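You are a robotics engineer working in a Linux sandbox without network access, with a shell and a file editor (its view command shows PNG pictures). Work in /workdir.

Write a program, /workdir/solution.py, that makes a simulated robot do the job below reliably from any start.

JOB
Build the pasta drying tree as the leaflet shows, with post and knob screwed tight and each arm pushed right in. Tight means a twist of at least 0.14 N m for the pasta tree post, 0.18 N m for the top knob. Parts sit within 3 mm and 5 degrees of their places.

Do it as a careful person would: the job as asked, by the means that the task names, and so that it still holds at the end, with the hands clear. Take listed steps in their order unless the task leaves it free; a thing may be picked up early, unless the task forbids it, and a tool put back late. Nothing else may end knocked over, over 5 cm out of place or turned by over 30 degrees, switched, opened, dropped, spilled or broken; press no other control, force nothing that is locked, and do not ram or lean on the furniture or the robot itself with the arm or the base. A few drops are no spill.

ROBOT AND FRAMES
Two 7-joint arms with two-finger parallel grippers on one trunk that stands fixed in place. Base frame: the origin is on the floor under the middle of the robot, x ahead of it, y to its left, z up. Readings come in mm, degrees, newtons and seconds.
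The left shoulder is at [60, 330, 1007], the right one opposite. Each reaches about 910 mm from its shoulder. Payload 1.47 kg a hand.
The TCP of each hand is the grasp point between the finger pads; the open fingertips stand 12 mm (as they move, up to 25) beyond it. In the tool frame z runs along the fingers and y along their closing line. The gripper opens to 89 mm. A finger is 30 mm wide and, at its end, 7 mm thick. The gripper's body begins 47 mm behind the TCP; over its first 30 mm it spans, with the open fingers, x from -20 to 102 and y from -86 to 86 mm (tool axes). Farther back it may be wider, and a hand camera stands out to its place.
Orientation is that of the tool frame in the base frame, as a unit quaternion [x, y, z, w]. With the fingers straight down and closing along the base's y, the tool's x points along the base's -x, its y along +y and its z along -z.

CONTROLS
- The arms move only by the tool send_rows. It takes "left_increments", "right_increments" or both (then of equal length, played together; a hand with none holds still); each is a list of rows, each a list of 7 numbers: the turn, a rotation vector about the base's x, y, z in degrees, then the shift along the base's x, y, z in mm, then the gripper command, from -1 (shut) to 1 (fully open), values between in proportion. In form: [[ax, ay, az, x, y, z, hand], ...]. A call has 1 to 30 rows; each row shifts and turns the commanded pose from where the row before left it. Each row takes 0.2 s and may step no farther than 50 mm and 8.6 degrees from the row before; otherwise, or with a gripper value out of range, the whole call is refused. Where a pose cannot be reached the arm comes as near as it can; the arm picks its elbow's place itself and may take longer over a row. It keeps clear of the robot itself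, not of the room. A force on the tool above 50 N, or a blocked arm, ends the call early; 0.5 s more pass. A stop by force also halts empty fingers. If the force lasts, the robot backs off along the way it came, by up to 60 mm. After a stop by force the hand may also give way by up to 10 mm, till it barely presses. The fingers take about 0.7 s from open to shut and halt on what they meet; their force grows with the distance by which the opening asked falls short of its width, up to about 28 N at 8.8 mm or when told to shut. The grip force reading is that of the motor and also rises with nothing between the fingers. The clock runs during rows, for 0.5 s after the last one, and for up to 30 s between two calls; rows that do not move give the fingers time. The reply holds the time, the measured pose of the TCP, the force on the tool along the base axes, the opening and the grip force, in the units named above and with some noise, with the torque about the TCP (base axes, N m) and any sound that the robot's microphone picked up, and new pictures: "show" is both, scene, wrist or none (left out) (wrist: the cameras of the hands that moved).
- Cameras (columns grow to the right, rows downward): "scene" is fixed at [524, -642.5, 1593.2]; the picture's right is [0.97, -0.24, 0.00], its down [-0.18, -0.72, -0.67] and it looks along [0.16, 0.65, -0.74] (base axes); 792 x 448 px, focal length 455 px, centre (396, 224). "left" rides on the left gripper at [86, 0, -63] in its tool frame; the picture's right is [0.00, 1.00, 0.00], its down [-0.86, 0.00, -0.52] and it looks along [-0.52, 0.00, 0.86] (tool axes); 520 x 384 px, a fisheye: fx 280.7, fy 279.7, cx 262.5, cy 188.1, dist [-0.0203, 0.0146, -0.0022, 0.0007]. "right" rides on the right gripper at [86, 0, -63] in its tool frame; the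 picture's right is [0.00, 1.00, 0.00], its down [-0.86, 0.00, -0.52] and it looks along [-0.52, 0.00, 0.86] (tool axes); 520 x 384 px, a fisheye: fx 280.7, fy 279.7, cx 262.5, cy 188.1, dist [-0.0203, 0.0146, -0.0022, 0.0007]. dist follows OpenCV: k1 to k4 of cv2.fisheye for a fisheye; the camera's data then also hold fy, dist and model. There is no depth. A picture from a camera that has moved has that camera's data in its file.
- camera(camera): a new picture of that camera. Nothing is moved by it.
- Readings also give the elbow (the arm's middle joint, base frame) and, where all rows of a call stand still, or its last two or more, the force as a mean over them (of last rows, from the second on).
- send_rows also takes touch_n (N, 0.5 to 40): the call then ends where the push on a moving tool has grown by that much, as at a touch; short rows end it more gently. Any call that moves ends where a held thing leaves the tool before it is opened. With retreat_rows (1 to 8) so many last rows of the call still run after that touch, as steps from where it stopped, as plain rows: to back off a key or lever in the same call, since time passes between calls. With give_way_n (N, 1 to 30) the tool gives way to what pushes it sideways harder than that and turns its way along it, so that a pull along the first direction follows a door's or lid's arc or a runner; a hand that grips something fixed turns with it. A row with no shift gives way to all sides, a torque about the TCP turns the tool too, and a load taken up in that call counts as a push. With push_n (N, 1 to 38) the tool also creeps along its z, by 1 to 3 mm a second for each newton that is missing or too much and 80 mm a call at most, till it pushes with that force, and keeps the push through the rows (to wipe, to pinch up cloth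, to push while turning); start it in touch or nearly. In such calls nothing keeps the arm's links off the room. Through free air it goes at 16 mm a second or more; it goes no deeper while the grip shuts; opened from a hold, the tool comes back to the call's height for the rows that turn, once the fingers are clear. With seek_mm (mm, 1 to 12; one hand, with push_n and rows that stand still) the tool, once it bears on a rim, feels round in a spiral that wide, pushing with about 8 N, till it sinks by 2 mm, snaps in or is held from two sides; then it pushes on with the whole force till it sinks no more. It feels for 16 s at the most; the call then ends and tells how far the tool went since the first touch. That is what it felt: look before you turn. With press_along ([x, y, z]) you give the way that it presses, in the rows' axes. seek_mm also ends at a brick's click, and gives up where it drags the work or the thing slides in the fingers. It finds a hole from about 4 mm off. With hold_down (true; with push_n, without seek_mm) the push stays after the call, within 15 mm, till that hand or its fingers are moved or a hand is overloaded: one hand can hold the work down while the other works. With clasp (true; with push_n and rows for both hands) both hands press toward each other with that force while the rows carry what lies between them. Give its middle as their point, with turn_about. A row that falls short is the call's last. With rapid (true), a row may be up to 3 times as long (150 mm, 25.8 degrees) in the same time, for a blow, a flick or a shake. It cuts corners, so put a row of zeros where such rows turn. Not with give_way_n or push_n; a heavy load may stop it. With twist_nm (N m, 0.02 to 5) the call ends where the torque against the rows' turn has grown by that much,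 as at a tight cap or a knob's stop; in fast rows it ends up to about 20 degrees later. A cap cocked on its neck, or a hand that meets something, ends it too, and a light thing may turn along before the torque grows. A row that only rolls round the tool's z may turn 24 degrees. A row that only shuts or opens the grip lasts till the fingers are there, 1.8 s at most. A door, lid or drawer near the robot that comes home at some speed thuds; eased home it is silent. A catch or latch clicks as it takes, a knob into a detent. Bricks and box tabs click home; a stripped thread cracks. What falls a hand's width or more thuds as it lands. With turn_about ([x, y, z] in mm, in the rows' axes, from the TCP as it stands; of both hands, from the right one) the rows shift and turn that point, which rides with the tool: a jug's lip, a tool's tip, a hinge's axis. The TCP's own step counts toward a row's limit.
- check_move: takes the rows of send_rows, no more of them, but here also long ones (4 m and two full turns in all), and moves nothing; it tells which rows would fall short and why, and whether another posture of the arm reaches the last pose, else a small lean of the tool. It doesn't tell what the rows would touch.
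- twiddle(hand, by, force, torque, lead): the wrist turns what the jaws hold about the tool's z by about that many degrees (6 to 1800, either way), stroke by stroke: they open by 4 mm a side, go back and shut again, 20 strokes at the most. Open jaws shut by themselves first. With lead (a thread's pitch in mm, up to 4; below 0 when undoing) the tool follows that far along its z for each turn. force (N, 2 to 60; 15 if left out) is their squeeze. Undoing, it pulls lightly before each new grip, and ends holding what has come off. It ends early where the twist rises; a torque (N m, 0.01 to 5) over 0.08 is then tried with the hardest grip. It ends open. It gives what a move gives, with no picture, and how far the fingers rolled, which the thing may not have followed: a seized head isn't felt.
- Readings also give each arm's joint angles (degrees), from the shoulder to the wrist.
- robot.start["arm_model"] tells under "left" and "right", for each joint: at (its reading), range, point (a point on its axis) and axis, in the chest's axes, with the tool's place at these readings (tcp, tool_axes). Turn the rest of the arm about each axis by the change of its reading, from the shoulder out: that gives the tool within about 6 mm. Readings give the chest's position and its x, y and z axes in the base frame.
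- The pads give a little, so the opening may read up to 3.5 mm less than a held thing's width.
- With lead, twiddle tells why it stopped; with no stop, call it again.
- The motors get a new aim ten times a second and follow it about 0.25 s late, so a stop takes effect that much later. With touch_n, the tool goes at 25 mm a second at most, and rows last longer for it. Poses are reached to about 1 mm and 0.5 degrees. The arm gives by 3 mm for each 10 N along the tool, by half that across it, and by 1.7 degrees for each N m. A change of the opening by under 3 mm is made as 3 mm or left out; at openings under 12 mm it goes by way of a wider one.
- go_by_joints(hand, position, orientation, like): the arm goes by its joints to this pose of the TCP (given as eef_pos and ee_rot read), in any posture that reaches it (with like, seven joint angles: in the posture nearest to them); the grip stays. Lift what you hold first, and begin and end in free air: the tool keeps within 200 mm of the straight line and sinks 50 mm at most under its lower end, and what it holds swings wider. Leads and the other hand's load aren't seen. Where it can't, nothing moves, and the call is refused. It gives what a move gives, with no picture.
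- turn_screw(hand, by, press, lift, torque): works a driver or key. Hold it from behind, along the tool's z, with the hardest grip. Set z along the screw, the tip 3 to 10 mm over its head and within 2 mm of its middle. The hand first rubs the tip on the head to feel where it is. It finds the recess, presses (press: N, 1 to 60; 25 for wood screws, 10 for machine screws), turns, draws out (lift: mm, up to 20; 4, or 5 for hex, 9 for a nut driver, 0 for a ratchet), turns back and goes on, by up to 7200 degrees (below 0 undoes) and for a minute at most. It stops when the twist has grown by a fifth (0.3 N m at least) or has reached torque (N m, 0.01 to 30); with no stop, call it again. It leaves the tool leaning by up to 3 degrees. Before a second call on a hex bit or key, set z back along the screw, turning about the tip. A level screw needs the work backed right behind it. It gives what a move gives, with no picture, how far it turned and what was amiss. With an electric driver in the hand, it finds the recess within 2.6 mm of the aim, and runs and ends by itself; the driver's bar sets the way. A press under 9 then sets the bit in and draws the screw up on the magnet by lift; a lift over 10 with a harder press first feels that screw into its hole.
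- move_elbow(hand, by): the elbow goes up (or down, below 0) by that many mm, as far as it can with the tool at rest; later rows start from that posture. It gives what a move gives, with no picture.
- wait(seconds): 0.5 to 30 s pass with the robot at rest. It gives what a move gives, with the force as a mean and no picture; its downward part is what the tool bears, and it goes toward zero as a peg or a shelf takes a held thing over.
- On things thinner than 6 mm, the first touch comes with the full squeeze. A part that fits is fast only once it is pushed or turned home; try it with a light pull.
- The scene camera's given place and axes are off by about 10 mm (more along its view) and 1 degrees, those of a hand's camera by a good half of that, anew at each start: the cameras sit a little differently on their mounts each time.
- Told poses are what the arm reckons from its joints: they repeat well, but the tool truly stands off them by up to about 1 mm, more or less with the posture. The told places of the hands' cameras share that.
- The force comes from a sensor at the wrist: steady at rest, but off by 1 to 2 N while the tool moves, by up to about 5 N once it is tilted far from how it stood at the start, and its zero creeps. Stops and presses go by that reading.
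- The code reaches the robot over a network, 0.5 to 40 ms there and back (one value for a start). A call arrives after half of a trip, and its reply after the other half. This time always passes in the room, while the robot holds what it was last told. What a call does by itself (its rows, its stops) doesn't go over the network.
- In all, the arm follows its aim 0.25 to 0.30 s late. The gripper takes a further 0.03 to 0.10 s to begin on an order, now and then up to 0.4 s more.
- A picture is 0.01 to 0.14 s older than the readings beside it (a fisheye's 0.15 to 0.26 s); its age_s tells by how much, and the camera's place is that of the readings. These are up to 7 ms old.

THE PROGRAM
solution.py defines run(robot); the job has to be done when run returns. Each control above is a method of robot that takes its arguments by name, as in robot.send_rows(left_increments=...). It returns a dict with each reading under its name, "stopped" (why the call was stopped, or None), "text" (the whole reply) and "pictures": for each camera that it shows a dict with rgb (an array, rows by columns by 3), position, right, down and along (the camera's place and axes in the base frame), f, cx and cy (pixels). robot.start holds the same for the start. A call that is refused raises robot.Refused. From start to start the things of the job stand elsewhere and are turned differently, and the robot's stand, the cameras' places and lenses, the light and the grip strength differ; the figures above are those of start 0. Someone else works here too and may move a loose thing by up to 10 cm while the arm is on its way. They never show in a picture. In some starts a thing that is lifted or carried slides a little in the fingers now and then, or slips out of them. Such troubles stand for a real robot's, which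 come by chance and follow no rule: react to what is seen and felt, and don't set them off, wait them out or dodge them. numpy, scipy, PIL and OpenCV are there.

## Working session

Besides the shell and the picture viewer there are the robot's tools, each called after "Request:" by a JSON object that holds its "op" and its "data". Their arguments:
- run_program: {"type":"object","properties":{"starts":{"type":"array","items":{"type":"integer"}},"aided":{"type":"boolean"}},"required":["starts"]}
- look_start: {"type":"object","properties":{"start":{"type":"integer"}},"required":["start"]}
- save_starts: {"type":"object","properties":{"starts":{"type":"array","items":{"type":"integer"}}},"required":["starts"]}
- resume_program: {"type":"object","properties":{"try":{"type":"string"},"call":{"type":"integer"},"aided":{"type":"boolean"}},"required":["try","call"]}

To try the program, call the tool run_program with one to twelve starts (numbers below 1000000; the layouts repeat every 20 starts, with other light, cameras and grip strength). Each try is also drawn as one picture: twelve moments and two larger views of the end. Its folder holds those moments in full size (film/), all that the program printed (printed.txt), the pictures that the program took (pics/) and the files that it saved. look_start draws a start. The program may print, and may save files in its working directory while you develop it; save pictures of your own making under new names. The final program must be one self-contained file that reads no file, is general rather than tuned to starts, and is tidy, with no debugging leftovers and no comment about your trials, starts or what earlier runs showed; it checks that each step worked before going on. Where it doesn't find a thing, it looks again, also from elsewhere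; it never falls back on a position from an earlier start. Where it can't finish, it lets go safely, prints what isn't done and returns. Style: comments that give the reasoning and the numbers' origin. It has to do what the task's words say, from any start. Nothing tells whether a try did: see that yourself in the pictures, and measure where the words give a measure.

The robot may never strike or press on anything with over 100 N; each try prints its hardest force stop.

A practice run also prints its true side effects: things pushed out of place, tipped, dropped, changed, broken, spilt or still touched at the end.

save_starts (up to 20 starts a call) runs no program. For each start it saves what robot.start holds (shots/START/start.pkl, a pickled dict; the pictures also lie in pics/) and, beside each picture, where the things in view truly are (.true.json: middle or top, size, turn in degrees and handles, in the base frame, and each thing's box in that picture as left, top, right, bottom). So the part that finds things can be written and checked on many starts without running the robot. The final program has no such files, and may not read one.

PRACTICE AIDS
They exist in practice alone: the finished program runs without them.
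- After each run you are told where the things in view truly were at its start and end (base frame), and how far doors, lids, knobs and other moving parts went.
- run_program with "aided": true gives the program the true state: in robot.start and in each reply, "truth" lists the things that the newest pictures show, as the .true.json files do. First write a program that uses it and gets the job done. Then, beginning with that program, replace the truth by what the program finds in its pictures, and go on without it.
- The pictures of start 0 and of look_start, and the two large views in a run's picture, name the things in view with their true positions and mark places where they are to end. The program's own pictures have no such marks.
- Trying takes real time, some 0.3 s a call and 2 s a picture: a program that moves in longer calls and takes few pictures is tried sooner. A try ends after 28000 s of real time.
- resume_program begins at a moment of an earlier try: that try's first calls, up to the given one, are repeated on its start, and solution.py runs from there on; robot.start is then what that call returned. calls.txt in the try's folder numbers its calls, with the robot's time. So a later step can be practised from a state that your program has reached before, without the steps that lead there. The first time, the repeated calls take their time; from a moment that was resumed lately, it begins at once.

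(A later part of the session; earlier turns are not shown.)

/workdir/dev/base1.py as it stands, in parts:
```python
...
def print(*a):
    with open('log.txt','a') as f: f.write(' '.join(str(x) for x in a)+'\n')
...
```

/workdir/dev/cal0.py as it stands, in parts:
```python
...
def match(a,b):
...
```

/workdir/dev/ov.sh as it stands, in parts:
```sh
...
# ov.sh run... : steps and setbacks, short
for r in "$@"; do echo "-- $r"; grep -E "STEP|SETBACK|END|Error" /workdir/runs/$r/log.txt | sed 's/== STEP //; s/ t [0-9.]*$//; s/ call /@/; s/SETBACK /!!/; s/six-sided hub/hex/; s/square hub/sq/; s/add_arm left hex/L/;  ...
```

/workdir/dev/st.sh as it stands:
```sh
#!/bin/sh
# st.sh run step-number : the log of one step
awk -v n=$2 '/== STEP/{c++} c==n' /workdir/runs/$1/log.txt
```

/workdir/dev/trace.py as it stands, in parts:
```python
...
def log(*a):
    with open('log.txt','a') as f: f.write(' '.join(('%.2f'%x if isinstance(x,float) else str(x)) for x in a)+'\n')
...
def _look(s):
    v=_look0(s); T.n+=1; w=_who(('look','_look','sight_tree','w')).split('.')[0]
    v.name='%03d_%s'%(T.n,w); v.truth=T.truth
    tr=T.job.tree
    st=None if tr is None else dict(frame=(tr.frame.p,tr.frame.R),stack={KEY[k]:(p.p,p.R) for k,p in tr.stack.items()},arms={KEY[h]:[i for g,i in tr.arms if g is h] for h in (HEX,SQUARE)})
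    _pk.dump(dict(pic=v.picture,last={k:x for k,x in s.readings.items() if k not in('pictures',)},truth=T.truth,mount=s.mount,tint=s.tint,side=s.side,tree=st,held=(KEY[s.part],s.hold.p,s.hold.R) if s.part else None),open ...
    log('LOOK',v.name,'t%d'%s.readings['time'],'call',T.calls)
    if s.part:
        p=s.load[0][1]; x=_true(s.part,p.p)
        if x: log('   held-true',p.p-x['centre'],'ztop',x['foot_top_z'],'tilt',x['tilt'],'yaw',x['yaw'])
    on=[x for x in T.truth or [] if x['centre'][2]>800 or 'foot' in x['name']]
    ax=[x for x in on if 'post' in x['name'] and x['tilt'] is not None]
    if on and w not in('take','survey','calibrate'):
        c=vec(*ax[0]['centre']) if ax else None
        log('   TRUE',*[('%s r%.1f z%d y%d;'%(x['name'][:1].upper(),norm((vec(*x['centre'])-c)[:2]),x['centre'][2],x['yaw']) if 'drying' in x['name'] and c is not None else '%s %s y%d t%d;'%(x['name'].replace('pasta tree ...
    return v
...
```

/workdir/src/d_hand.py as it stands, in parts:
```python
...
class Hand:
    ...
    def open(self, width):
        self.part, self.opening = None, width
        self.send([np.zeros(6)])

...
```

```bash
cd /workdir && for r in 1 5 6 8; do echo "-- $r"; grep -E "held-true|   hold " runs/032_start$r/log.txt | sed 's/ztop.*tilt/tilt/; s/yaw.*//; s/held-true//; s/six-sided//' | paste - - | sed 's/  */ /g' | cut -c1-130; done; for r in 1 5 6 8; do grep -E "measure" runs/032_start$r/log.txt | sed 's/  */ /g; s/measure//; s/six-sided//' | cut -c1-90; done
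```

```text
-- 1
 [-0.3 -0.7 0.6] tilt 20 	 hold post d [ 1.9 -0.8 -2.5] pitch -1.5 s 0.54 prior 0.21
 [ 0.1 -0.7 -0.3] tilt 21 	 hold hub d [-0. -0. 1.] pitch 1.9 s 0.72 prior 0.38
 [ 0.4 -0.5 0.2] tilt 5 	 hold spacer d [-0.1 -0. 1. ] pitch 0.0 s 0.98 prior 0.65
 [ 0.1 -0.6 1.2] tilt 0 	 hold square hub d [-0.9 0. -2.4] pitch -2.6 s 0.95 prior 0.57
 [-1.2 -0.5 0.3] tilt 0 	 hold knob d [2. 1.2 4.1] pitch 0.0 s 0.88 prior 0.42
 [-0.8 -1.1 -0.2] tilt 0 	 hold knob d [1.4 0.9 3.7] pitch 0.0 s 0.89 prior 0.59
 [0.4 1.1 0.5] tilt 82 	 hold long arm d [2.8 0.6 0.3] pitch -5.4 s 0.54 prior 0.33
 [0.6 0.2 0.5] tilt 53 	 hold long arm d [-3.4 -5.5 2.6] pitch -8.2 s 0.91 prior 0.73
-- 5
 [-0.3 -0.2 0.6] tilt 20 	 hold post d [ 2.8 -1.4 -5.1] pitch -1.3 s 0.43 prior 0.10
 [ 0.3 -0.5 0.1] tilt 21 	 hold hub d [-0.2 -0.1 0.6] pitch -0.5 s 0.74 prior 0.64
 [-0.4 -0.8 -0.7] tilt 4 	 hold spacer d [2.4 1.5 5.9] pitch 0.0 s 0.69 prior 0.43
 [-0.4 -0.2 0.4] tilt 0 	 hold square hub d [0.3 0. 0.3] pitch 1.0 s 0.79 prior 0.67
 [-0.2 -0.4 0.4] tilt 0 	 hold knob d [1.2 0.7 2.3] pitch 0.0 s 0.89 prior 0.40
-- 6
 [ 0.4 -0.2 0.1] tilt 20 	 hold post d [ 0.8 -0.5 -1. ] pitch -1.0 s 0.55 prior 0.18
 [-0.6 -0.4 1.7] tilt 21 	 hold hub d [ 0. 0. -0.2] pitch -0.3 s 0.59 prior 0.53
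 [-0.3 -0.4 -0.3] tilt 5 	 hold spacer d [0.2 0.1 0.1] pitch 0.0 s 0.93 prior 0.85
 [-0.1 -0.5 0.2] tilt 1 	 hold square hub d [ 0.1 -0. -0.6] pitch -1.2 s 0.92 prior 0.79
 [-0.4 -0. 0.6] tilt 1 	 hold knob d [0.4 0.2 1.9] pitch 0.0 s 0.89 prior 0.91
-- 8
 [0.2 1.1 0.3] tilt 20 	 hold post d [ 0.1 -0. 0.2] pitch 0.1 s 0.88 prior 0.85
 [-0.1 -0.1 -0.2] tilt 21 	 hold hub d [ 1.5 0.8 -8.6] pitch 18.8 s 0.58 prior 0.73
 [-0.3 0.5 -0.7] tilt 5 	 hold spacer d [0.3 0.2 0.7] pitch 0.0 s 0.89 prior 0.98
 [-0.3 -0.4 -0.2] tilt 0 	 hold square hub d [-1.5 -0. -2. ] pitch -3.1 s 0.84 prior 0.64
 [-0.5 -0.9 -0.3] tilt 1 	 hold knob d [1.9 1.2 3.5] pitch 0.0 s 0.89 prior 0.65
 [ 0.5 1.1 -0.6] tilt 84 	 hold long arm d [-2.3 4.6 1.5] pitch 0.2 s 0.54 prior 0.59
 [ 0.8 1.6 -0.1] tilt 83 	 hold long arm d [-2.5 -1.9 -0.6] pitch 3.5 s 0.84 prior 0.66
 [ 0.6 0.4 -0.3] tilt 61 	 hold long arm d [-2. -3.2 1.1] pitch -5.3 s 0.88 prior 0.57
  post d [ 0.7 -0.4 -0. ] 0.0 err [ 0.7 -0.8 -0. ] s 0.82
  post d [ 2.8 -1.3 -4.5] 0.0 err [ 2.6 -0.9 -4.5] s 0.87
  post d [ 1.9 0. -2. ] 0.0 err [ 1.6 0.1 -2. ] s 0.84
  post d [ 3.4 -1.7 -5.9] 0.0 err [ 3.2 -1.9 -5.9] s 0.85
  post d [ 2.3 -0.1 -3.1] 0.0 err [ 2.2 -0.2 -3.1] s 0.84
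   hub d [ 0.1 0. -0.1] -0.1 err [ 0. -1. -0.1] s 0.85
  spacer d [ 0.6 0.1 -0.7] 0.0 err [ 1. 0. -1.2] s 0.69
  square hub d [ 0.2 -0.1 -0.2] 0.0 err [ 0.9 -0.3 -0.2] s 0.77
  knob d [ 10.9 7.3 -19.7] 0.0 err [-167.5 312.1 257.3] s 0.25
  knob d [-0.6 -5. -4.3] 0.0 err [-179.2 299.8 272.7] s 0.26
  knob d [ 8.7 0.9 -5.4] 0.0 err [-169.7 305.5 271.6] s 0.08
  knob d [ 1.5 0.7 -1.3] 0.0 err [ 1.5 0.2 -1.3] s 0.89
  knob d [ 1.1 0.5 -0.7] 0.0 err [ 1.3 -0.4 -0.7] s 0.88
  post d [ 0.6 -0.3 -1.1] 0.0 err [ 1.6 -0.3 -1.1] s 0.78
  post d [ 0.1 -0. -0.6] 0.0 err [ 0.5 -0.4 -0.6] s 0.76
   hub d [-0.2 -0.3 0.5] -0.1 err [ 0.2 -0.7 0.5] s 0.77
  spacer d [0.8 0.4 0.1] 0.0 err [ 0.7 -0. -0.4] s 0.74
  square hub d [-2.9 -1. 6.5] -0.3 err [-2.6 -1.1 6.5] s 0.63
  square hub d [ 0.3 0.3 -0.3] 0.0 err [ 1.1 0.4 -0.3] s 0.82
  knob d [0.6 0.2 0.2] 0.0 err [ 1.4 -0.3 0.2] s 0.85
  knob d [-0.6 -0.5 1.4] 0.0 err [ 0.3 -0.6 1.4] s 0.81
  post d [ 1. -0.6 -1.3] 0.0 err [ 0. -0.4 -1.3] s 0.87
  post d [ 1.3 0.7 -2.2] 0.0 err [ 1.4 0. -2.2] s 0.87
  post d [ 0.4 0.3 -0.8] 0.0 err [ 0.5 -0.6 -0.8] s 0.68
   hub d [ 0.1 0.1 -0.1] 0.0 err [ 0.5 -0.6 -0.1] s 0.79
  spacer d [ 0.1 -0.2 0.7] 0.0 err [ 0.1 -0.7 0.2] s 0.76
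  square hub d [ 0.4 0.1 -0.4] 0.0 err [ 0.7 0.1 -0.4] s 0.91
  knob d [ 0.5 0.8 -0.2] 0.0 err [ 1. -0. -0.2] s 0.81
  knob d [-0.2 0.2 1. ] 0.0 err [-0.2 0. 1. ] s 0.96
  post d [ 1. -0.5 -1.8] 0.0 err [ 3.2 -0.2 -1.8] s 0.89
  post d [ 1.7 -0.8 -3.2] 0.0 err [ 3.8 -1.1 -3.2] s 0.89
  post d [ 1.1 -0.7 -2.7] 0.0 err [ 3.3 -1.7 -2.7] s 0.91
   hub d [ 0.2 -0.1 -0.3] -0.3 err [ 0.3 0.5 -0.3] s 0.86
  spacer d [-0.3 0.1 0.8] 0.0 err [ 0. -0.3 0.3] s 0.75
  square hub d [ 0.4 0.3 -0.4] -0.1 err [-0. 0.1 -0.4] s 0.93
  knob d [ 2.5 1.7 -2.9] 0.0 err [ 3.2 2.2 -2.9] s 0.83
  knob d [ 1.5 0.5 -0.7] 0.0 err [ 1.4 0.5 -0.7] s 0.87
  knob d [ 0.1 -0.7 1.9] 0.0 err [ 0. -0.7 1.9] s 0.79
```

```bash
cd /workdir && for r in 1 5 6 8; do echo "-- $r"; grep -E "^== STEP|lower.feel|lower.stir" runs/032_start$r/log.txt | awk '/STEP/{printf "\n%s %s:",$3,$4; next} /stir/{printf " ~"; next} {gsub(/[][]/," "); printf " %s", $6}' | grep -E "[0-9]" ; done; grep -E "elbow|posture" runs/032_start6/log.txt | cut -c1-150 | head -14;  dev/st.sh 032_start6 3 | grep TRUE | cut -c1-70 | uniq
```

```text
-- 1
set_post call: 877.9 871.5
thread six-sided: 954.3 947.1
thread spacer: 1037.5 ~ 1022.5 ~ 1016.9 ~ 992.9 ~ 988.4 ~ 981.4 ~ 978.8
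thread square: 1024.4 1019.5
thread knob: 1058.4 1052.9 ~ 1052.9 ~ 1052.9 ~ 1053.
thread knob: 1059.5 1058.2 ~ 1053.1
-- 5
set_post call: 877.8 872.3
thread six-sided: 953.8 947.4
thread spacer: 1043.3 ~ 1020.5 ~ 989.4 ~ 978.3
thread square: 1037.9 ~ 1025.1 1024.4 ~ 1018.8
thread knob: 1057.2 1052.8
-- 6
set_post call: 878.8 871.1
thread six-sided: 1039. ~ 954.3 948.2
thread spacer: 985.4 978.3
thread square: 1036.5 ~ 1025. 1017.5
thread knob: 1060.1 1053.1
-- 8
set_post call: 880.1 879.6 ~ 872.5
thread six-sided: 954.2 947.4
thread spacer: 985.9 979.
thread square: 1024.2 1018.1
thread knob: 1060.5 1058.5 ~ 1053.
   posture [  5  10 -43 101   7  71 140] [-15 -19   2 129  11  40 -19] [ 539.8  419.5 1084.6] dt 3.90 None
   posture [  69  -30  -57  122  -26   76 -156] [-15 -19   2 129  11  41 -19] [ 540.6 -419.8 1085. ] dt 3.40 None
   posture [-48 -23  30 128  29  45 -32] [-15 -19   2 129  11  40 -19] [ 540.2 -420.3 1084.4] dt 1.40 None
   posture [-26 -20  11 129  17  41 -23] [-15 -20   2 129  11  40 -19] [ 539.7  420.1 1084.9] dt 0.90 None
   posture [  0  24  19  87 -19  49  28] [ 18  37 -37 118 -18 -55  30] [740.2 399.7 999.3] dt 2.80 None
   posture [ 16  36 -34 117 -18 -55  29] [-15 -20   2 129  11  40 -19] [ 539.1  419.8 1084.2] dt 2.70 None
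   posture [-15 -20   2 129  11  40 -19] [ 18  37 -37 118 -19 -55  30] [ 739.9 -400.5 1000.3] dt 2.60 None
   elbow [ 36.9  50.  -23.6 109.6  -3.7 -52.2  19.7] [ 30.5  48.2 -14.8 109.7  -2.2 -51.9  11.9] [0.1 0.1 0.8] time: 129.1 left_eef_pos: [539.8, 420.2
   elbow [  1.4  50.7  22.8 108.8   1.6 -52.  -18.7] [  7.4  49.1  14.4 108.8   0.4 -51.9 -11.4] [ 0.  -0.5  0. ] time: 417.9 left_eef_pos: [540.2, 41
   elbow [  2.   51.   21.6 108.1   1.3 -51.4 -18.1] [  8.8  49.4  12.3 108.2  -0.2 -51.5  -9.8] [-0.3  0.5  0.5] time: 465.0 left_eef_pos: [540.2, 41
   elbow [  2.2  51.1  21.1 107.7   0.7 -51.7 -17.3] [  9.2  49.5  11.5 107.6  -0.5 -51.7  -9.2] [ 0.5 -0.5  1.1] time: 513.6 left_eef_pos: [540.5, 41
   elbow [  2.3  51.3  21.2 107.    0.9 -50.9 -17.7] [  8.5  49.9  12.7 106.9  -0.4 -50.9 -10.2] [0.  1.  0.1] time: 582.6 left_eef_pos: [540.7, 418.2
   elbow [  2.   51.   20.4 107.2  -0.7 -50.7 -16. ] [ 11.4  49.2   7.7 107.2  -2.5 -51.   -4.9] [-0.7  0.9  0.4] time: 617.0 left_eef_pos: [540.5, 41
   posture [-18  31   9 119 -11 -50   0] [-14 -19   1 129  10  40 -19] [ 540.1 -419.3 1084.8] dt 2.50 None
   TRUE foot [733 -91 761] y-91 t0; post [733 -91 903] y-115 t0;
   TRUE foot [733 -93 761] y-89 t0; post [733 -93 903] y180 t0;
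   TRUE foot [733 -95 761] y-89 t0; post [733 -95 903] y125 t0;
   TRUE foot [734 -95 761] y-90 t0; post [734 -95 902] y-10 t0;
   TRUE foot [734 -96 761] y-90 t0; post [734 -96 902] y-75 t0;
   TRUE foot [734 -98 761] y-91 t0; post [734 -98 902] y-152 t0;
   TRUE foot [735 -99 761] y-91 t0; post [735 -99 901] y108 t0;
   TRUE foot [ 736 -100  761] y-91 t0; post [ 736 -100  901] y79 t0;
   TRUE foot [ 736 -103  761] y-91 t0; post [ 736 -103  901] y-68 t0;
   TRUE foot [ 738 -103  761] y-91 t0; post [ 738 -103  900] y178 t0;
   TRUE foot [ 740 -104  761] y-91 t0; post [ 740 -104  900] y136 t0;
   TRUE foot [ 740 -102  761] y-91 t0; post [ 740 -102  900] y100 t0;
   TRUE foot [ 742 -103  761] y-93 t0; post [ 742 -103  900] y51 t0;
   TRUE foot [ 742 -103  761] y-94 t0; post [ 742 -103  900] y8 t0;
   TRUE foot [ 743 -102  761] y-95 t0; post [ 743 -102  900] y-35 t0;
   TRUE foot [ 744 -102  761] y-97 t0; post [ 744 -102  899] y-82 t0;
   TRUE foot [ 744 -101  761] y-101 t0; post [ 744 -101  899] y-124 t0
   TRUE foot [ 746 -102  761] y-102 t0; post [ 746 -102  899] y-168 t0
   TRUE foot [ 747 -101  761] y-101 t0; post [ 747 -101  899] y151 t0;
   TRUE foot [ 747 -103  761] y-101 t0; post [ 747 -103  899] y98 t0;
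   TRUE foot [ 748 -102  761] y-103 t0; post [ 748 -102  898] y-16 t0;
   TRUE foot [ 749 -102  761] y-103 t0; post [ 749 -102  898] y-77 t0;
   TRUE foot [ 749 -101  761] y-102 t0; post [ 749 -101  898] y-117 t0
   TRUE foot [ 749 -101  761] y-101 t0; post [ 749 -101  898] y-117 t0
```

```bash
cd /workdir && cat > dev/le.py <<'E'
# locate errors per hand and caller
import re,sys,collections,numpy as np
np.set_printoptions(precision=1,suppress=True)
for r in sys.argv[1:]:
    E=collections.defaultdict(list); side=w=None
    for l in open(f'/workdir/runs/{r}/log.txt'):
        m=re.match(r'   \S+ ([lr]) t\d',l)
        if m: side=m[1]
        if l.startswith('LOOK'): w=l.split()[1][4:]
        if 'CAL' in l: print(r,side,l.strip()[:130])
        m=re.search(r'locate True.*err \[(.*?)\] (\S+) s (\S+)',l)
        if m: E[side,w].append([*map(float,m[1].split()),float(m[3])])
    print('  ',*[f'{k[0]}:{k[1]} {np.mean(v,0)}' for k,v in sorted(E.items())])
E
python dev/le.py 032_start1 032_start5 032_start6 032_start8
```

```text
032_start1 r CAL [0.27, -1.99, -10.13, -0.67, -0.04, 0.07] [724.   60.6 740. ] s 0.87 [724.0, 62.0, 761.0]
032_start1 l CAL [1.52, -0.46, -0.82, 0.0, 0.09, -0.01] [724.   61.7 740. ] s 0.83 [724.0, 62.0, 761.0]
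   l:add_arm [ 0.2 -0.3  0.8] l:bring_near [0.  0.2 1. ] l:inspect [-0.1 -0.1  0.9] l:screw [ 0.1 -0.5  0.8] l:set_post [-0.2 -0.8  1. ] l:sight_arm [ 0.1 -0.4  0.7] r:inspect [-0.1 -0.7  0.8] r:screw [-0.5 -0.8  0.8] r:thread [-0.1 -1.   0.8]
032_start5 r CAL [0.13, 3.87, -14.76, 0.19, -0.0, -0.2] [648.6  32.7 740. ] s 0.83 [648.0, 33.0, 761.0]
032_start5 l CAL [-1.04, -4.21, 1.23, -0.44, 0.34, -0.46] [648.5  33.  740. ] s 0.76 [648.0, 33.0, 761.0]
   l:inspect [ 0.7 -0.2  0.9] l:screw [-0.1  0.3  0.7] l:set_post [0.8 0.2 0.9] r:inspect [ 0.6 -0.2  0.8] r:screw [ 0.6 -0.5  0.6] r:thread [ 0.5 -0.3  0.8]
032_start6 r CAL [1.44, 2.93, -6.5, 0.21, -0.05, 0.03] [732.4 -91.2 740. ] s 0.83 [733.0, -90.0, 761.0]
032_start6 l CAL [4.1, -4.3, 9.92, -0.43, 0.21, 0.19] [732.3 -90.6 740. ] s 0.82 [733.0, -90.0, 761.0]
   l:inspect [-1.   0.2  0.9] l:set_post [-0.8 -0.4  1. ] r:bring_near [ 0.3 -0.2  1. ] r:inspect [ 0.2 -0.7  0.9] r:screw [-0.2 -0.2  0.8] r:thread [ 0.2 -1.1  0.8]
032_start8 r CAL [-0.07, -1.55, 8.8, 0.05, 0.12, 0.04] [641.1 102.6 740. ] s 0.85 [641.0, 103.0, 761.0]
032_start8 l CAL [-1.88, 2.62, 1.93, 0.47, 0.08, 0.62] [642.2 102.6 740. ] s 0.73 [641.0, 103.0, 761.0]
   l:add_arm [0.9 0.7 0.8] l:bring_near [1.8 0.  0.9] l:inspect [ 2.2 -0.3  0.9] l:screw [0.3 0.6 0.8] l:set_post [1.6 0.  1. ] l:sight_arm [ 0.4 -0.2  0.8] r:inspect [ 0.3 -0.   0.8] r:screw [-0.2  0.2  0.7] r:thread [ 0.2 -0.2  0.9]
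```

```bash
cd /workdir && ls -la . src dev && wc -l src/* && cat src/a_geo.py src/b_parts.py
```

```text
.:
total 120
drwxr-xr-x 11 agent agent  4096 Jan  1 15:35 .
drwxr-xr-x 22 root  root   4096 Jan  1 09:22 ..
drwxr-xr-x  2 agent agent  4096 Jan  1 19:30 __pycache__
drwxr-xr-x  2 agent agent  4096 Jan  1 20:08 dev
drwxr-xr-x  5 agent agent  4096 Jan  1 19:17 old
drwxr-xr-x  2 agent agent  4096 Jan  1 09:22 pics
drwxr-xr-x 59 agent agent  4096 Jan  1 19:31 runs
drwxr-xr-x 22 agent agent  4096 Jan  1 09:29 shots
-rw-r--r--  1 agent agent 74255 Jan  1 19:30 solution.py
drwxr-xr-x  2 agent agent  4096 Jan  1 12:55 src
drwxr-xr-x  3 agent agent  4096 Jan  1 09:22 start0
drwxr-xr-x  2 agent agent  4096 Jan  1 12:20 v

dev:
total 256
drwxr-xr-x  2 agent agent 4096 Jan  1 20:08 .
drwxr-xr-x 11 agent agent 4096 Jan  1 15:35 ..
-rw-r--r--  1 agent agent 2216 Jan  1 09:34 base0.py
-rw-r--r--  1 agent agent 5592 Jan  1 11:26 base1.py
-rw-r--r--  1 agent agent 4242 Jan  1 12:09 cal0.py
-rw-r--r--  1 agent agent 1970 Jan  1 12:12 cal1.py
-rw-r--r--  1 agent agent 3203 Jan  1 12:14 cal2.py
-rw-r--r--  1 agent agent  709 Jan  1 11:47 chg.py
-rw-r--r--  1 agent agent 1886 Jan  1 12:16 col.py
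-rw-r--r--  1 agent agent  537 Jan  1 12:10 crop.py
-rwxr-xr-x  1 agent agent  246 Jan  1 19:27 dall.sh
-rw-r--r--  1 agent agent 3396 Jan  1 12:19 dims.py
-rw-r--r--  1 agent agent 6007 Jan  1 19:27 dry.py
-rw-r--r--  1 agent agent 1330 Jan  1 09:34 e1.py
-rw-r--r--  1 agent agent 1245 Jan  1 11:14 e10.py
-rw-r--r--  1 agent agent 1018 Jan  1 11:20 e11.py
-rw-r--r--  1 agent agent 1495 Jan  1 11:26 e12.py
-rw-r--r--  1 agent agent 1492 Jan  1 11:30 e13.py
-rw-r--r--  1 agent agent 2195 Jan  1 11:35 e14.py
-rw-r--r--  1 agent agent 3496 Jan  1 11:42 e15.py
-rw-r--r--  1 agent agent 4077 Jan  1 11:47 e16.py
-rw-r--r--  1 agent agent  833 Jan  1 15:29 e17.py
-rw-r--r--  1 agent agent 1787 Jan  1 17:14 e18.py
-rw-r--r--  1 agent agent 1662 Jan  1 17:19 e19.py
-rw-r--r--  1 agent agent  929 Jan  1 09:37 e2.py
-rw-r--r--  1 agent agent 2028 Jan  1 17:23 e20.py
-rw-r--r--  1 agent agent 2591 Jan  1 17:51 e21.py
-rw-r--r--  1 agent agent 1854 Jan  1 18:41 e22.py
-rw-r--r--  1 agent agent  935 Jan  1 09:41 e3.py
-rw-r--r--  1 agent agent  701 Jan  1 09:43 e4.py
-rw-r--r--  1 agent agent  965 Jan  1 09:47 e5.py
-rw-r--r--  1 agent agent 1357 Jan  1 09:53 e6.py
-rw-r--r--  1 agent agent 1074 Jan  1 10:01 e7.py
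-rw-r--r--  1 agent agent  957 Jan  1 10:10 e8.py
-rw-r--r--  1 agent agent  831 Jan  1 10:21 e9.py
-rw-r--r--  1 agent agent 1451 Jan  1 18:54 edge.py
-rw-r--r--  1 agent agent  887 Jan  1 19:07 ik1.py
-rw-r--r--  1 agent agent 1311 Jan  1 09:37 kin.py
-rw-r--r--  1 agent agent  632 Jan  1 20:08 le.py
-rw-r--r--  1 agent agent  257 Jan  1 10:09 lg.sh
-rwxr-xr-x  1 agent agent  220 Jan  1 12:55 mk.sh
-rw-r--r--  1 agent agent  584 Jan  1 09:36 mont.py
-rw-r--r--  1 agent agent 3418 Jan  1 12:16 mounts.pkl
-rwxr-xr-x  1 agent agent  350 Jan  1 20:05 ov.sh
-rw-r--r--  1 agent agent 1171 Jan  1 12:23 r2.py
-rw-r--r--  1 agent agent 1599 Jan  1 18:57 r3.py
-rw-r--r--  1 agent agent 1426 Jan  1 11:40 reach.py
-rw-r--r--  1 agent agent  880 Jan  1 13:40 res.py
-rw-r--r--  1 agent agent 1194 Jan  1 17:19 rods.py
-rw-r--r--  1 agent agent  291 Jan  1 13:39 show.py
-rw-r--r--  1 agent agent  464 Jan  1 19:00 sing.py
-rwxr-xr-x  1 agent agent  115 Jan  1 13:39 st.sh
-rw-r--r--  1 agent agent 1995 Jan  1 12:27 t1.py
-rw-r--r--  1 agent agent  673 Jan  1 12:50 t2.py
-rw-r--r--  1 agent agent 2356 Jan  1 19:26 tab.py
-rwxr-xr-x  1 agent agent  214 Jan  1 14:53 tl.sh
-rw-r--r--  1 agent agent 7966 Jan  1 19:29 trace.py
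-rw-r--r--  1 agent agent 3736 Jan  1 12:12 vis0.py
-rw-r--r--  1 agent agent 2730 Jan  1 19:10 vlib.py
-rw-r--r--  1 agent agent  697 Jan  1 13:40 x1.py

src:
total 84
drwxr-xr-x  2 agent agent  4096 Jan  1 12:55 .
drwxr-xr-x 11 agent agent  4096 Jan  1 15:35 ..
-rw-r--r--  1 agent agent  2536 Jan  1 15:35 a_geo.py
-rw-r--r--  1 agent agent  4185 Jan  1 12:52 b_parts.py
-rw-r--r--  1 agent agent 18144 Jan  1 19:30 c_view.py
-rw-r--r--  1 agent agent  7960 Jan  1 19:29 d_hand.py
-rw-r--r--  1 agent agent  4010 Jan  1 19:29 e_tree.py
-rw-r--r--  1 agent agent 29454 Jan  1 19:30 f_job.py
   98 src/a_geo.py
   92 src/b_parts.py
  360 src/c_view.py
  183 src/d_hand.py
   88 src/e_tree.py
  616 src/f_job.py
 1437 total
from contextlib import suppress

import cv2
import numpy as np
from scipy.spatial import ConvexHull
from scipy.spatial.transform import Rotation

UP = np.array([0.0, 0.0, 1.0])
LEFT, RIGHT = "left", "right"


# ---------------------------------------------------------------- geometry

def vec(*values):
    return np.array(values, float)


def norm(v):
    return float(np.linalg.norm(v))


def unit(v):
    return np.asarray(v, float) / np.linalg.norm(v, axis=-1, keepdims=True)


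def turn(axis, degrees):
    return Rotation.from_rotvec(np.asarray(axis, float) * degrees, degrees=True).as_matrix()


def turn_between(R_from, R_to):
    """Rotation vector (degrees, base axes) that takes one orientation to the other."""
    return Rotation.from_matrix(R_to @ R_from.T).as_rotvec(degrees=True)


def heading(azimuth):
    return vec(np.cos(np.radians(azimuth)), np.sin(np.radians(azimuth)), 0)


def azimuth_of(v):
    return float(np.degrees(np.arctan2(v[1], v[0])))


def wrap(angle, period=360.0):
    return (angle + period / 2) % period - period / 2


def at_height(p, z):
    return vec(p[0], p[1], z)


def lean(azimuth, tilt):
    """Tool orientation: fingers down, leaning `tilt` towards `azimuth`, closing level,
    with the camera on the upper, forward side."""
    return turn(UP, azimuth) @ turn([0, 1, 0], -tilt) @ np.diag([1.0, -1.0, -1.0])


class Pose:
    def __init__(self, p, R=np.eye(3)):
        self.p, self.R = np.array(p, float), np.array(R, float)

    def __call__(self, points):
        return np.asarray(points, float) @ self.R.T + self.p

    def __mul__(self, other):
        return Pose(self(other.p), self.R @ other.R)

    def inverse(self):
        return Pose(-self.p @ self.R, self.R.T)

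    def shifted(self, by):
        return Pose(self.p + by, self.R)

    def nudged(self, twist):
        """Shifted by twist[:3] (mm) and turned about its origin by twist[3:] (degrees)."""
        return Pose(self.p + twist[:3], turn(twist[3:], 1) @ self.R)

    def swung(self, centre, degrees):
        """Turned about the vertical line through `centre`."""
        R = turn(UP, degrees)
        return Pose(centre + R @ (self.p - centre), R @ self.R)

    @property
    def yaw(self):
        return azimuth_of(self.R[:, 0])

    @property
    def axis(self):
        return self.R[:, 2]


def standing(p, yaw=0.0):
    return Pose(p, turn(UP, yaw))


def lying(p, azimuth):
    """A part's pose with its axis level, pointing to `azimuth`."""
    return Pose(p, turn(UP, azimuth) @ turn([0, 1, 0], 90))


# ---------------------------------------------------------------- the parts
# Sizes (mm) were measured on the parts. A part is a few convex solids, each given by its corners,
# about its own z axis, and marks: rims and creases with the normals of the faces they lie on.

def ring(radius, z, n=48, phase=0.0):
    a = np.radians(phase + np.arange(n) * 360 / n)
    return np.column_stack([radius * np.cos(a), radius * np.sin(a), np.full(n, float(z))])


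def lathe(*profile, n=32):
    return np.vstack([ring(radius, z, n) for radius, z in profile])


def box(xs, ys, zs):
    return np.array([(x, y, z) for x in xs for y in ys for z in zs], float)


def rim(points, *normals):
    return np.vstack([points, points[:1]]), np.array(normals)


class Part:
    def __init__(self, name, colour, width, solids, marks=(), sides=0):
        self.name, self.colour, self.width = name, colour, width
        self.solids, self.marks, self.sides = solids, list(marks), sides
        self.faces = [np.unique(ConvexHull(s).equations.round(4), axis=0) for s in solids]
        heights = np.vstack(solids)[:, 2]
        self.low, self.high = heights.min(), heights.max()
        self.length = self.high - self.low

    def hides(self, eye, points, grown):
        """Which points lie in or behind the part, grown by that much (all in its own frame)."""
        hidden = np.zeros(len(points), bool)
        for faces in self.faces:
            start = faces[:, :3] @ eye + faces[:, 3] - grown
            end = points @ faces[:, :3].T + faces[:, 3] - grown
            share = start / (start - end + 1e-12)
            enters = np.where(start > 0, np.where(end < 0, share, 2), 0).max(1)
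            leaves = np.where((start < 0) & (end > 0), share, 1).min(1)
            hidden |= enters < leaves
        return hidden


def hub(name, sides, width):
    """A prism 26 high with a bore of 17 and a hole of 10.5 in each side; x goes through a hole."""
    radius = width / 2 / np.cos(np.pi / sides)
    top, bottom = (ring(radius, z, sides, -180 / sides) for z in (13, -13))
    marks = [rim(ring(8.5, 13), UP), rim(ring(8.5, -13), -UP)]
    for i in range(sides):
        face, before = heading(i * 360 / sides), heading((i - 1) * 360 / sides)
        marks += [rim(lying(face * width / 2, i * 360 / sides)(ring(5.25, 0, 24)), face),
                  (top[[i, (i + 1) % sides]], np.array([face, UP])),
                  (np.array([top[i], bottom[i]]), np.array([face, before]))]
    return Part(name, "dark", width, [np.vstack([top, bottom])], marks, sides)


def arm(name, length):
    return Part(name, "pale", 10, [lathe((5.05, -length / 2), (5.05, length / 2), n=24)])


FOOT = Part("foot", "dark", 200, [lathe((100, 3), (100, 23), (95, 28), n=96)])
POST = Part("post", "pale", 26,
            [lathe((13.1, -130), (13.1, 20)), lathe((8.05, 20), (8.05, 112), (5.7, 115))])
HEX = hub("six-sided hub", 6, 56)
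SQUARE = hub("square hub", 4, 54)
SPACER = Part("spacer", "pale", 27, [lathe((14.1, -22.3), (14.1, 22.3))],
              [rim(ring(r, 22.3 * end), UP * end) for r in (8.4, 14.1) for end in (1, -1)])
KNOB = Part("knob", "red", 33, [lathe((14.3, -17), (15.9, -12), (16.8, -6), (17.3, 0), (17, 6),
                                      (14.5, 11), (9.4, 14.5), (4, 17))])
LONG = arm("long arm", 190)
SHORT = arm("short arm", 135)

TABLE_Z, TRAY_Z = 740.0, 744.0
# Heights of the parts' origins in the finished tree: the foot is 28 thick, the post's shoulder
# is 150 above it, and the hubs (26), the spacer (45) and the knob (34) are stacked on that.
TREE_Z = {FOOT: TABLE_Z, POST: 898.0, HEX: 931.0, SPACER: 966.5, SQUARE: 1002.0, KNOB: 1032.0}


def finger_tip(gap):
    """How far the fingertips stand beyond the TCP: they swing on links 57 long."""
    return np.sqrt(57 ** 2 - (gap / 2 - 8) ** 2) - 32


def gripper_boxes(gap):
    """Pad, knuckle and links of the finger on the +y side, as (xs, ys, zs) in the tool frame."""
    y, z = gap / 2, finger_tip(gap)
    return [((-15, 15), (y, y + 8), (z - 52, z)),
            ((-11, 11), (y, y + 15), (z - 60, z - 18)),
            ((-19, 19), (0.7 * y, y + 22), (z - 85, z - 48)),
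            ((-12, 12), (y, y + 45), (z - 90, z - 60))]
```

```bash
cd /workdir && cat src/d_hand.py
```

```text
# ---------------------------------------------------------------- a hand

class Setback(Exception):
    """A step didn't work out this time."""


class Shortfall(Setback):
    """The arm couldn't get there from its present posture."""


class TreeLost(Setback):
    """The tree isn't seen where it was."""


WIDE = 88.8     # the fingers' full opening
HIGH = 1085.0   # at this height the fingers pass over the finished tree


def facing(tool):
    """The azimuth that a tool pose made by lean() looks towards."""
    return azimuth_of(tool.R[:, 1]) + 90


def is_level(tool):
    """Whether the fingers point within 25 degrees of level, with the camera on top."""
    return tool.R[2, 0] > 0.9


def hand_boxes(gap):
    """Both fingers, the palm with the camera, and the wrist, as boxes in the tool frame."""
    fingers = gripper_boxes(gap)
    mirrored = [(xs, (-ys[1], -ys[0]), zs) for xs, ys, zs in fingers]
    return fingers + mirrored + [((-20, 102), (-45, 45), (-77, -47)),
                                 ((-45, 110), (-50, 50), (-130, -77)),
                                 ((-50, 50), (-50, 50), (-300, -130))]


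def clearance(tool, gap, points):
    """How far the nearest of the points is from the hand."""
    if not len(points):
        return np.inf
    boxes = np.array(hand_boxes(gap), float)
    local = tool.inverse()(points)[:, None]
    outside = np.maximum(np.maximum(boxes[..., 0] - local, local - boxes[..., 1]), 0)
    return float(np.linalg.norm(outside, axis=2).min())


class Hand:
    def __init__(self, robot, side, readings):
        self.robot, self.side, self.readings = robot, side, readings
        self.sign = 1 if side == LEFT else -1
        self.shoulder = vec(60, 330 * self.sign, 1007)
        # Its places of rest beside the tree: looking down, and level for the work on the post.
        self.rest = Pose([540, 420 * self.sign, HIGH], lean(0, 31))
        self.level_rest = Pose([740, 400 * self.sign, 1000], lean(0, 80))
        self.opening = WIDE
        self.mount, self.tint = np.zeros(6), 0.0
        self.part, self.hold = None, None       # what it holds, and that in the tool frame
        self.origin = None                      # the tool pose that puts it back

    def reading(self, name):
        return np.array(self.readings[f"{self.side}_{name}"], float)

    @property
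    def pose(self):
        return Pose(self.reading("eef_pos"), Rotation.from_quat(self.reading("ee_rot")).as_matrix())

    @property
    def gap(self):
        return float(self.reading("finger_gap"))

    @property
    def load(self):
        """What the hand holds, as a list of (part, pose)."""
        return [(self.part, self.pose * self.hold)] if self.part else []

    def bearing(self, point):
        return azimuth_of(point - self.shoulder)

    def reaches(self, tool):
        """From the arm's model: the wrist lies 247 behind the TCP and 76 off the tool's line
        (on the far side for a level hand), and gets 649 from the shoulder. 630 keeps the
        elbow bent."""
        q = tool.inverse()(self.shoulder) + vec(0, 0, 247)
        return np.hypot(np.hypot(q[0], q[1]) + (76 if is_level(tool) else -76), q[2]) < 630

    def within_reach(self, tool):
        """The pose, drawn level towards the shoulder as far as that takes."""
        way = -heading(self.bearing(tool.p))
        return tool.shifted(way * next((d for d in range(0, 300, 5)
                                        if self.reaches(tool.shifted(way * d))), 0))

    def rows(self, start, goal, step, turn_step=8.0):
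        twist = np.r_[turn_between(start.R, goal.R), goal.p - start.p]
        count = int(max(1, np.ceil(norm(twist[:3]) / turn_step), np.ceil(norm(twist[3:]) / step)))
        return [twist / count] * count

    def send(self, rows, **options):
        """Plays rows of (turn, shift) with the present opening. Tells whether they were stopped."""
        grip = min(self.opening / (WIDE / 2) - 1, 1.0)
        rows = [[*map(float, row), float(grip)] for row in rows]
        for i in range(0, len(rows), 30):
            reply = self.robot.send_rows(**{self.side + "_increments": rows[i:i + 30]}, **options)
            self.readings.update(reply)
            if reply["stopped"]:
                break
        if self.part and (self.gap < self.part.width / 3 or "left the" in str(reply["stopped"])):
            name, self.part = self.part.name, None
            raise Setback(f"the {name} slipped out of the fingers")
        return bool(reply["stopped"])

    def move(self, *goals, step=40.0, exact=False):
        """Goes through free air by way of the goals. The arm sags by 1 to 3 mm, differently
        from place to place, so an exact move ends with corrections."""
        path = [self.pose, *goals]
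        rows = [row for a, b in zip(path, path[1:]) for row in self.rows(a, b, step)]
        for _ in range(3 if exact else 1):
            if self.send(rows + [np.zeros(6)] * exact):
                raise Setback(f"the {self.side} hand met something on its way")
            rows = self.rows(self.pose, goals[-1], step)
            if norm(rows[0][3:]) < 0.6 and norm(rows[0][:3]) < 0.35:
                break
        if norm(self.pose.p - goals[-1].p) > 15:
            raise Shortfall(f"the {self.side} hand fell short of its aim")

    def shift(self, by, step=20.0):
        self.move(self.pose.shifted(by), step=step)

    def feel(self, by, force, step=5.0):
        """Shifts till it touches something with that force. Tells whether it did."""
        return self.send(self.rows(self.pose, self.pose.shifted(by), step), touch_n=force)

    def stir(self, radius, press):
        """One small level circle, pressing that many mm on downwards."""
        path = [vec(0, 0, 0), *(radius * heading(a) - press * UP for a in range(0, 361, 45)),
                -press * UP]
        self.send([np.r_[0, 0, 0, step] for step in np.diff(path, axis=0)])

    def swing(self, centre, degrees, step=8.0, **options):
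        """Turns about the vertical line through `centre`. Tells whether it was stopped."""
        count = int(np.ceil(abs(degrees) / step))
        return self.send([vec(0, 0, degrees / count, 0, 0, 0)] * count,
                         turn_about=at_height(centre - self.pose.p, 0).tolist(), **options)

    def open(self, width):
        self.part, self.opening = None, width
        self.send([np.zeros(6)])

    def shut_on(self, width):
        """Shuts the fingers. Tells whether they met something that wide (the pads give 3.5)."""
        self.open(0)
        return -4.5 < self.gap - width < 3

    def look(self):
        """A picture may be 0.26 s older than its readings, so the hand has to be at rest."""
        for _ in range(4):
            before = self.pose
            self.send([np.zeros(6)])
            if norm(self.pose.p - before.p) < 0.6:
                break
        picture = self.robot.camera(camera=self.side)["pictures"][self.side]
        return View(picture, self.pose, self.gap, self.mount, self.tint)

    def raise_elbow(self):
        """Stroke after stroke, the elbow creeps sideways and down."""
        if abs(self.reading("joint angles")[2]) > 20:
            self.readings.update(self.robot.move_elbow(hand=self.side, by=100))

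    def take_posture(self, goal):
        """Goes to the goal by the joints, elbow up and nothing twisted. Rows let the joints drift
        towards their stops, most of all where the tool swings through the forearm's line."""
        joints = self.reading("joint angles")
        if norm(self.pose.p - goal.p) < 20 and np.abs(joints[::2]).max() < 25:
            return
        try:
            self.readings.update(self.robot.go_by_joints(
                hand=self.side, position=goal.p.tolist(),
                orientation=Rotation.from_matrix(goal.R).as_quat().tolist(),
                like=[0, 0, 0, 120, 0, -60 if is_level(goal) else 50, 0]))
        except self.robot.Refused:
            self.move(goal)
```

```bash
cd /workdir && cat src/e_tree.py
```

```text
# ---------------------------------------------------------------- the tree so far

ARM_OF = {HEX: LONG, SQUARE: SHORT}
SEAT = 10.5     # an arm that is right in ends this far from the tree's axis


def surface(things):
    """Points on the (part, pose) pairs, close enough together to check a hand's clearance."""
    points = [np.empty((0, 3))]
    for part, pose in things:
        for solid in part.solids:
            low, high = solid[:, 2].min(), solid[:, 2].max()
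            if part.sides:
                base = solid[:part.sides]
                solid = np.vstack(np.linspace(base, np.roll(base, 1, axis=0), 8, endpoint=False))
            else:
                radius = np.linalg.norm(solid[:, :2], axis=1).max()
                solid = ring(radius, 0, int(8 + radius))
            heights = np.linspace(low, high, int((high - low) / 8) + 2)
            points += [pose(solid * [1, 1, 0] + z * UP) for z in heights]
    return np.vstack(points)


class Tree:
    """What has been built, in a frame under the foot's middle that turns with the hubs."""

    def __init__(self, foot):
        self.frame = foot
        self.stack = {FOOT: standing([0, 0, 0])}
        self.arms = set()       # the filled holes, as (hub, number)

    def point(self, z):
        return at_height(self.frame.p, z)

    def pose_of(self, part):
        return self.frame * self.stack[part]

    def add(self, part, yaw=0.0, above=0.0):
        self.stack[part] = self.frame.inverse() * standing(self.point(TREE_Z[part] + above), yaw)

    def free_holes(self, hub):
        return [hole for hole in range(hub.sides) if (hub, hole) not in self.arms]

    def hole_azimuth(self, hub, hole):
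        """The way in which an arm is pushed into that hole."""
        return self.pose_of(hub).yaw + hole * 360 / hub.sides

    def arm_pose(self, hub, hole, tip=SEAT, roll=0.0):
        """An arm in line with the hole, its tip that far from the axis, rolled about itself."""
        azimuth = self.hole_azimuth(hub, hole)
        centre = self.pose_of(hub).p - heading(azimuth) * (tip + ARM_OF[hub].length / 2)
        return lying(centre, azimuth) * standing([0, 0, 0], roll)

    def arm_things(self):
        return [(ARM_OF[hub], self.arm_pose(hub, hole)) for hub, hole in self.arms]

    def things(self):
        return [(part, self.pose_of(part)) for part in self.stack] + self.arm_things()

    def shape(self, parts):
        """These parts of the stack as one."""
        places = [(part, self.stack[part]) for part in parts]
        return Part("tree", "dark", 200, [pose(s) for part, pose in places for s in part.solids],
                    [(pose(line), normals @ pose.R.T)
                     for part, pose in places for line, normals in part.marks])

    def locate(self, view, others=(), spin=False, starts=None):
        """Brings the frame up to date from a picture; its turn only with `spin`, which needs
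        a good view of a hub. Tells whether the tree was seen there."""
        freedom = SLIDE + (SPIN if spin and HEX in self.stack else [])
        shape, others = self.shape(self.stack), self.arm_things() + list(others)
        fits = [fit([view], shape, start, freedom, 11, others) for start in starts or [self.frame]]
        if fits[0][1] < 0.7:        # from close by, a few mm are more pixels than a fit spans
            fits += [fit([view], shape, fits[0][0].shifted(6 * heading(a)), freedom, 11, others)
                     for a in range(0, 360, 60)]
        frame, score = max(fits, key=lambda f: f[1])
        if score > 0.5:
            self.frame = frame
        return score > 0.5

    def measure(self, view, part, freedom):
        """Fits one part of the stack by itself. Returns its pose and its agreement."""
        pose = self.pose_of(part)
        others = [(other, place) for other, place in self.things() if other is not part]
        pose, score = fit([view], part, pose, freedom, 7, others)
        return pose, score * (colour_share(view, part, pose, others) > 0.5)
```

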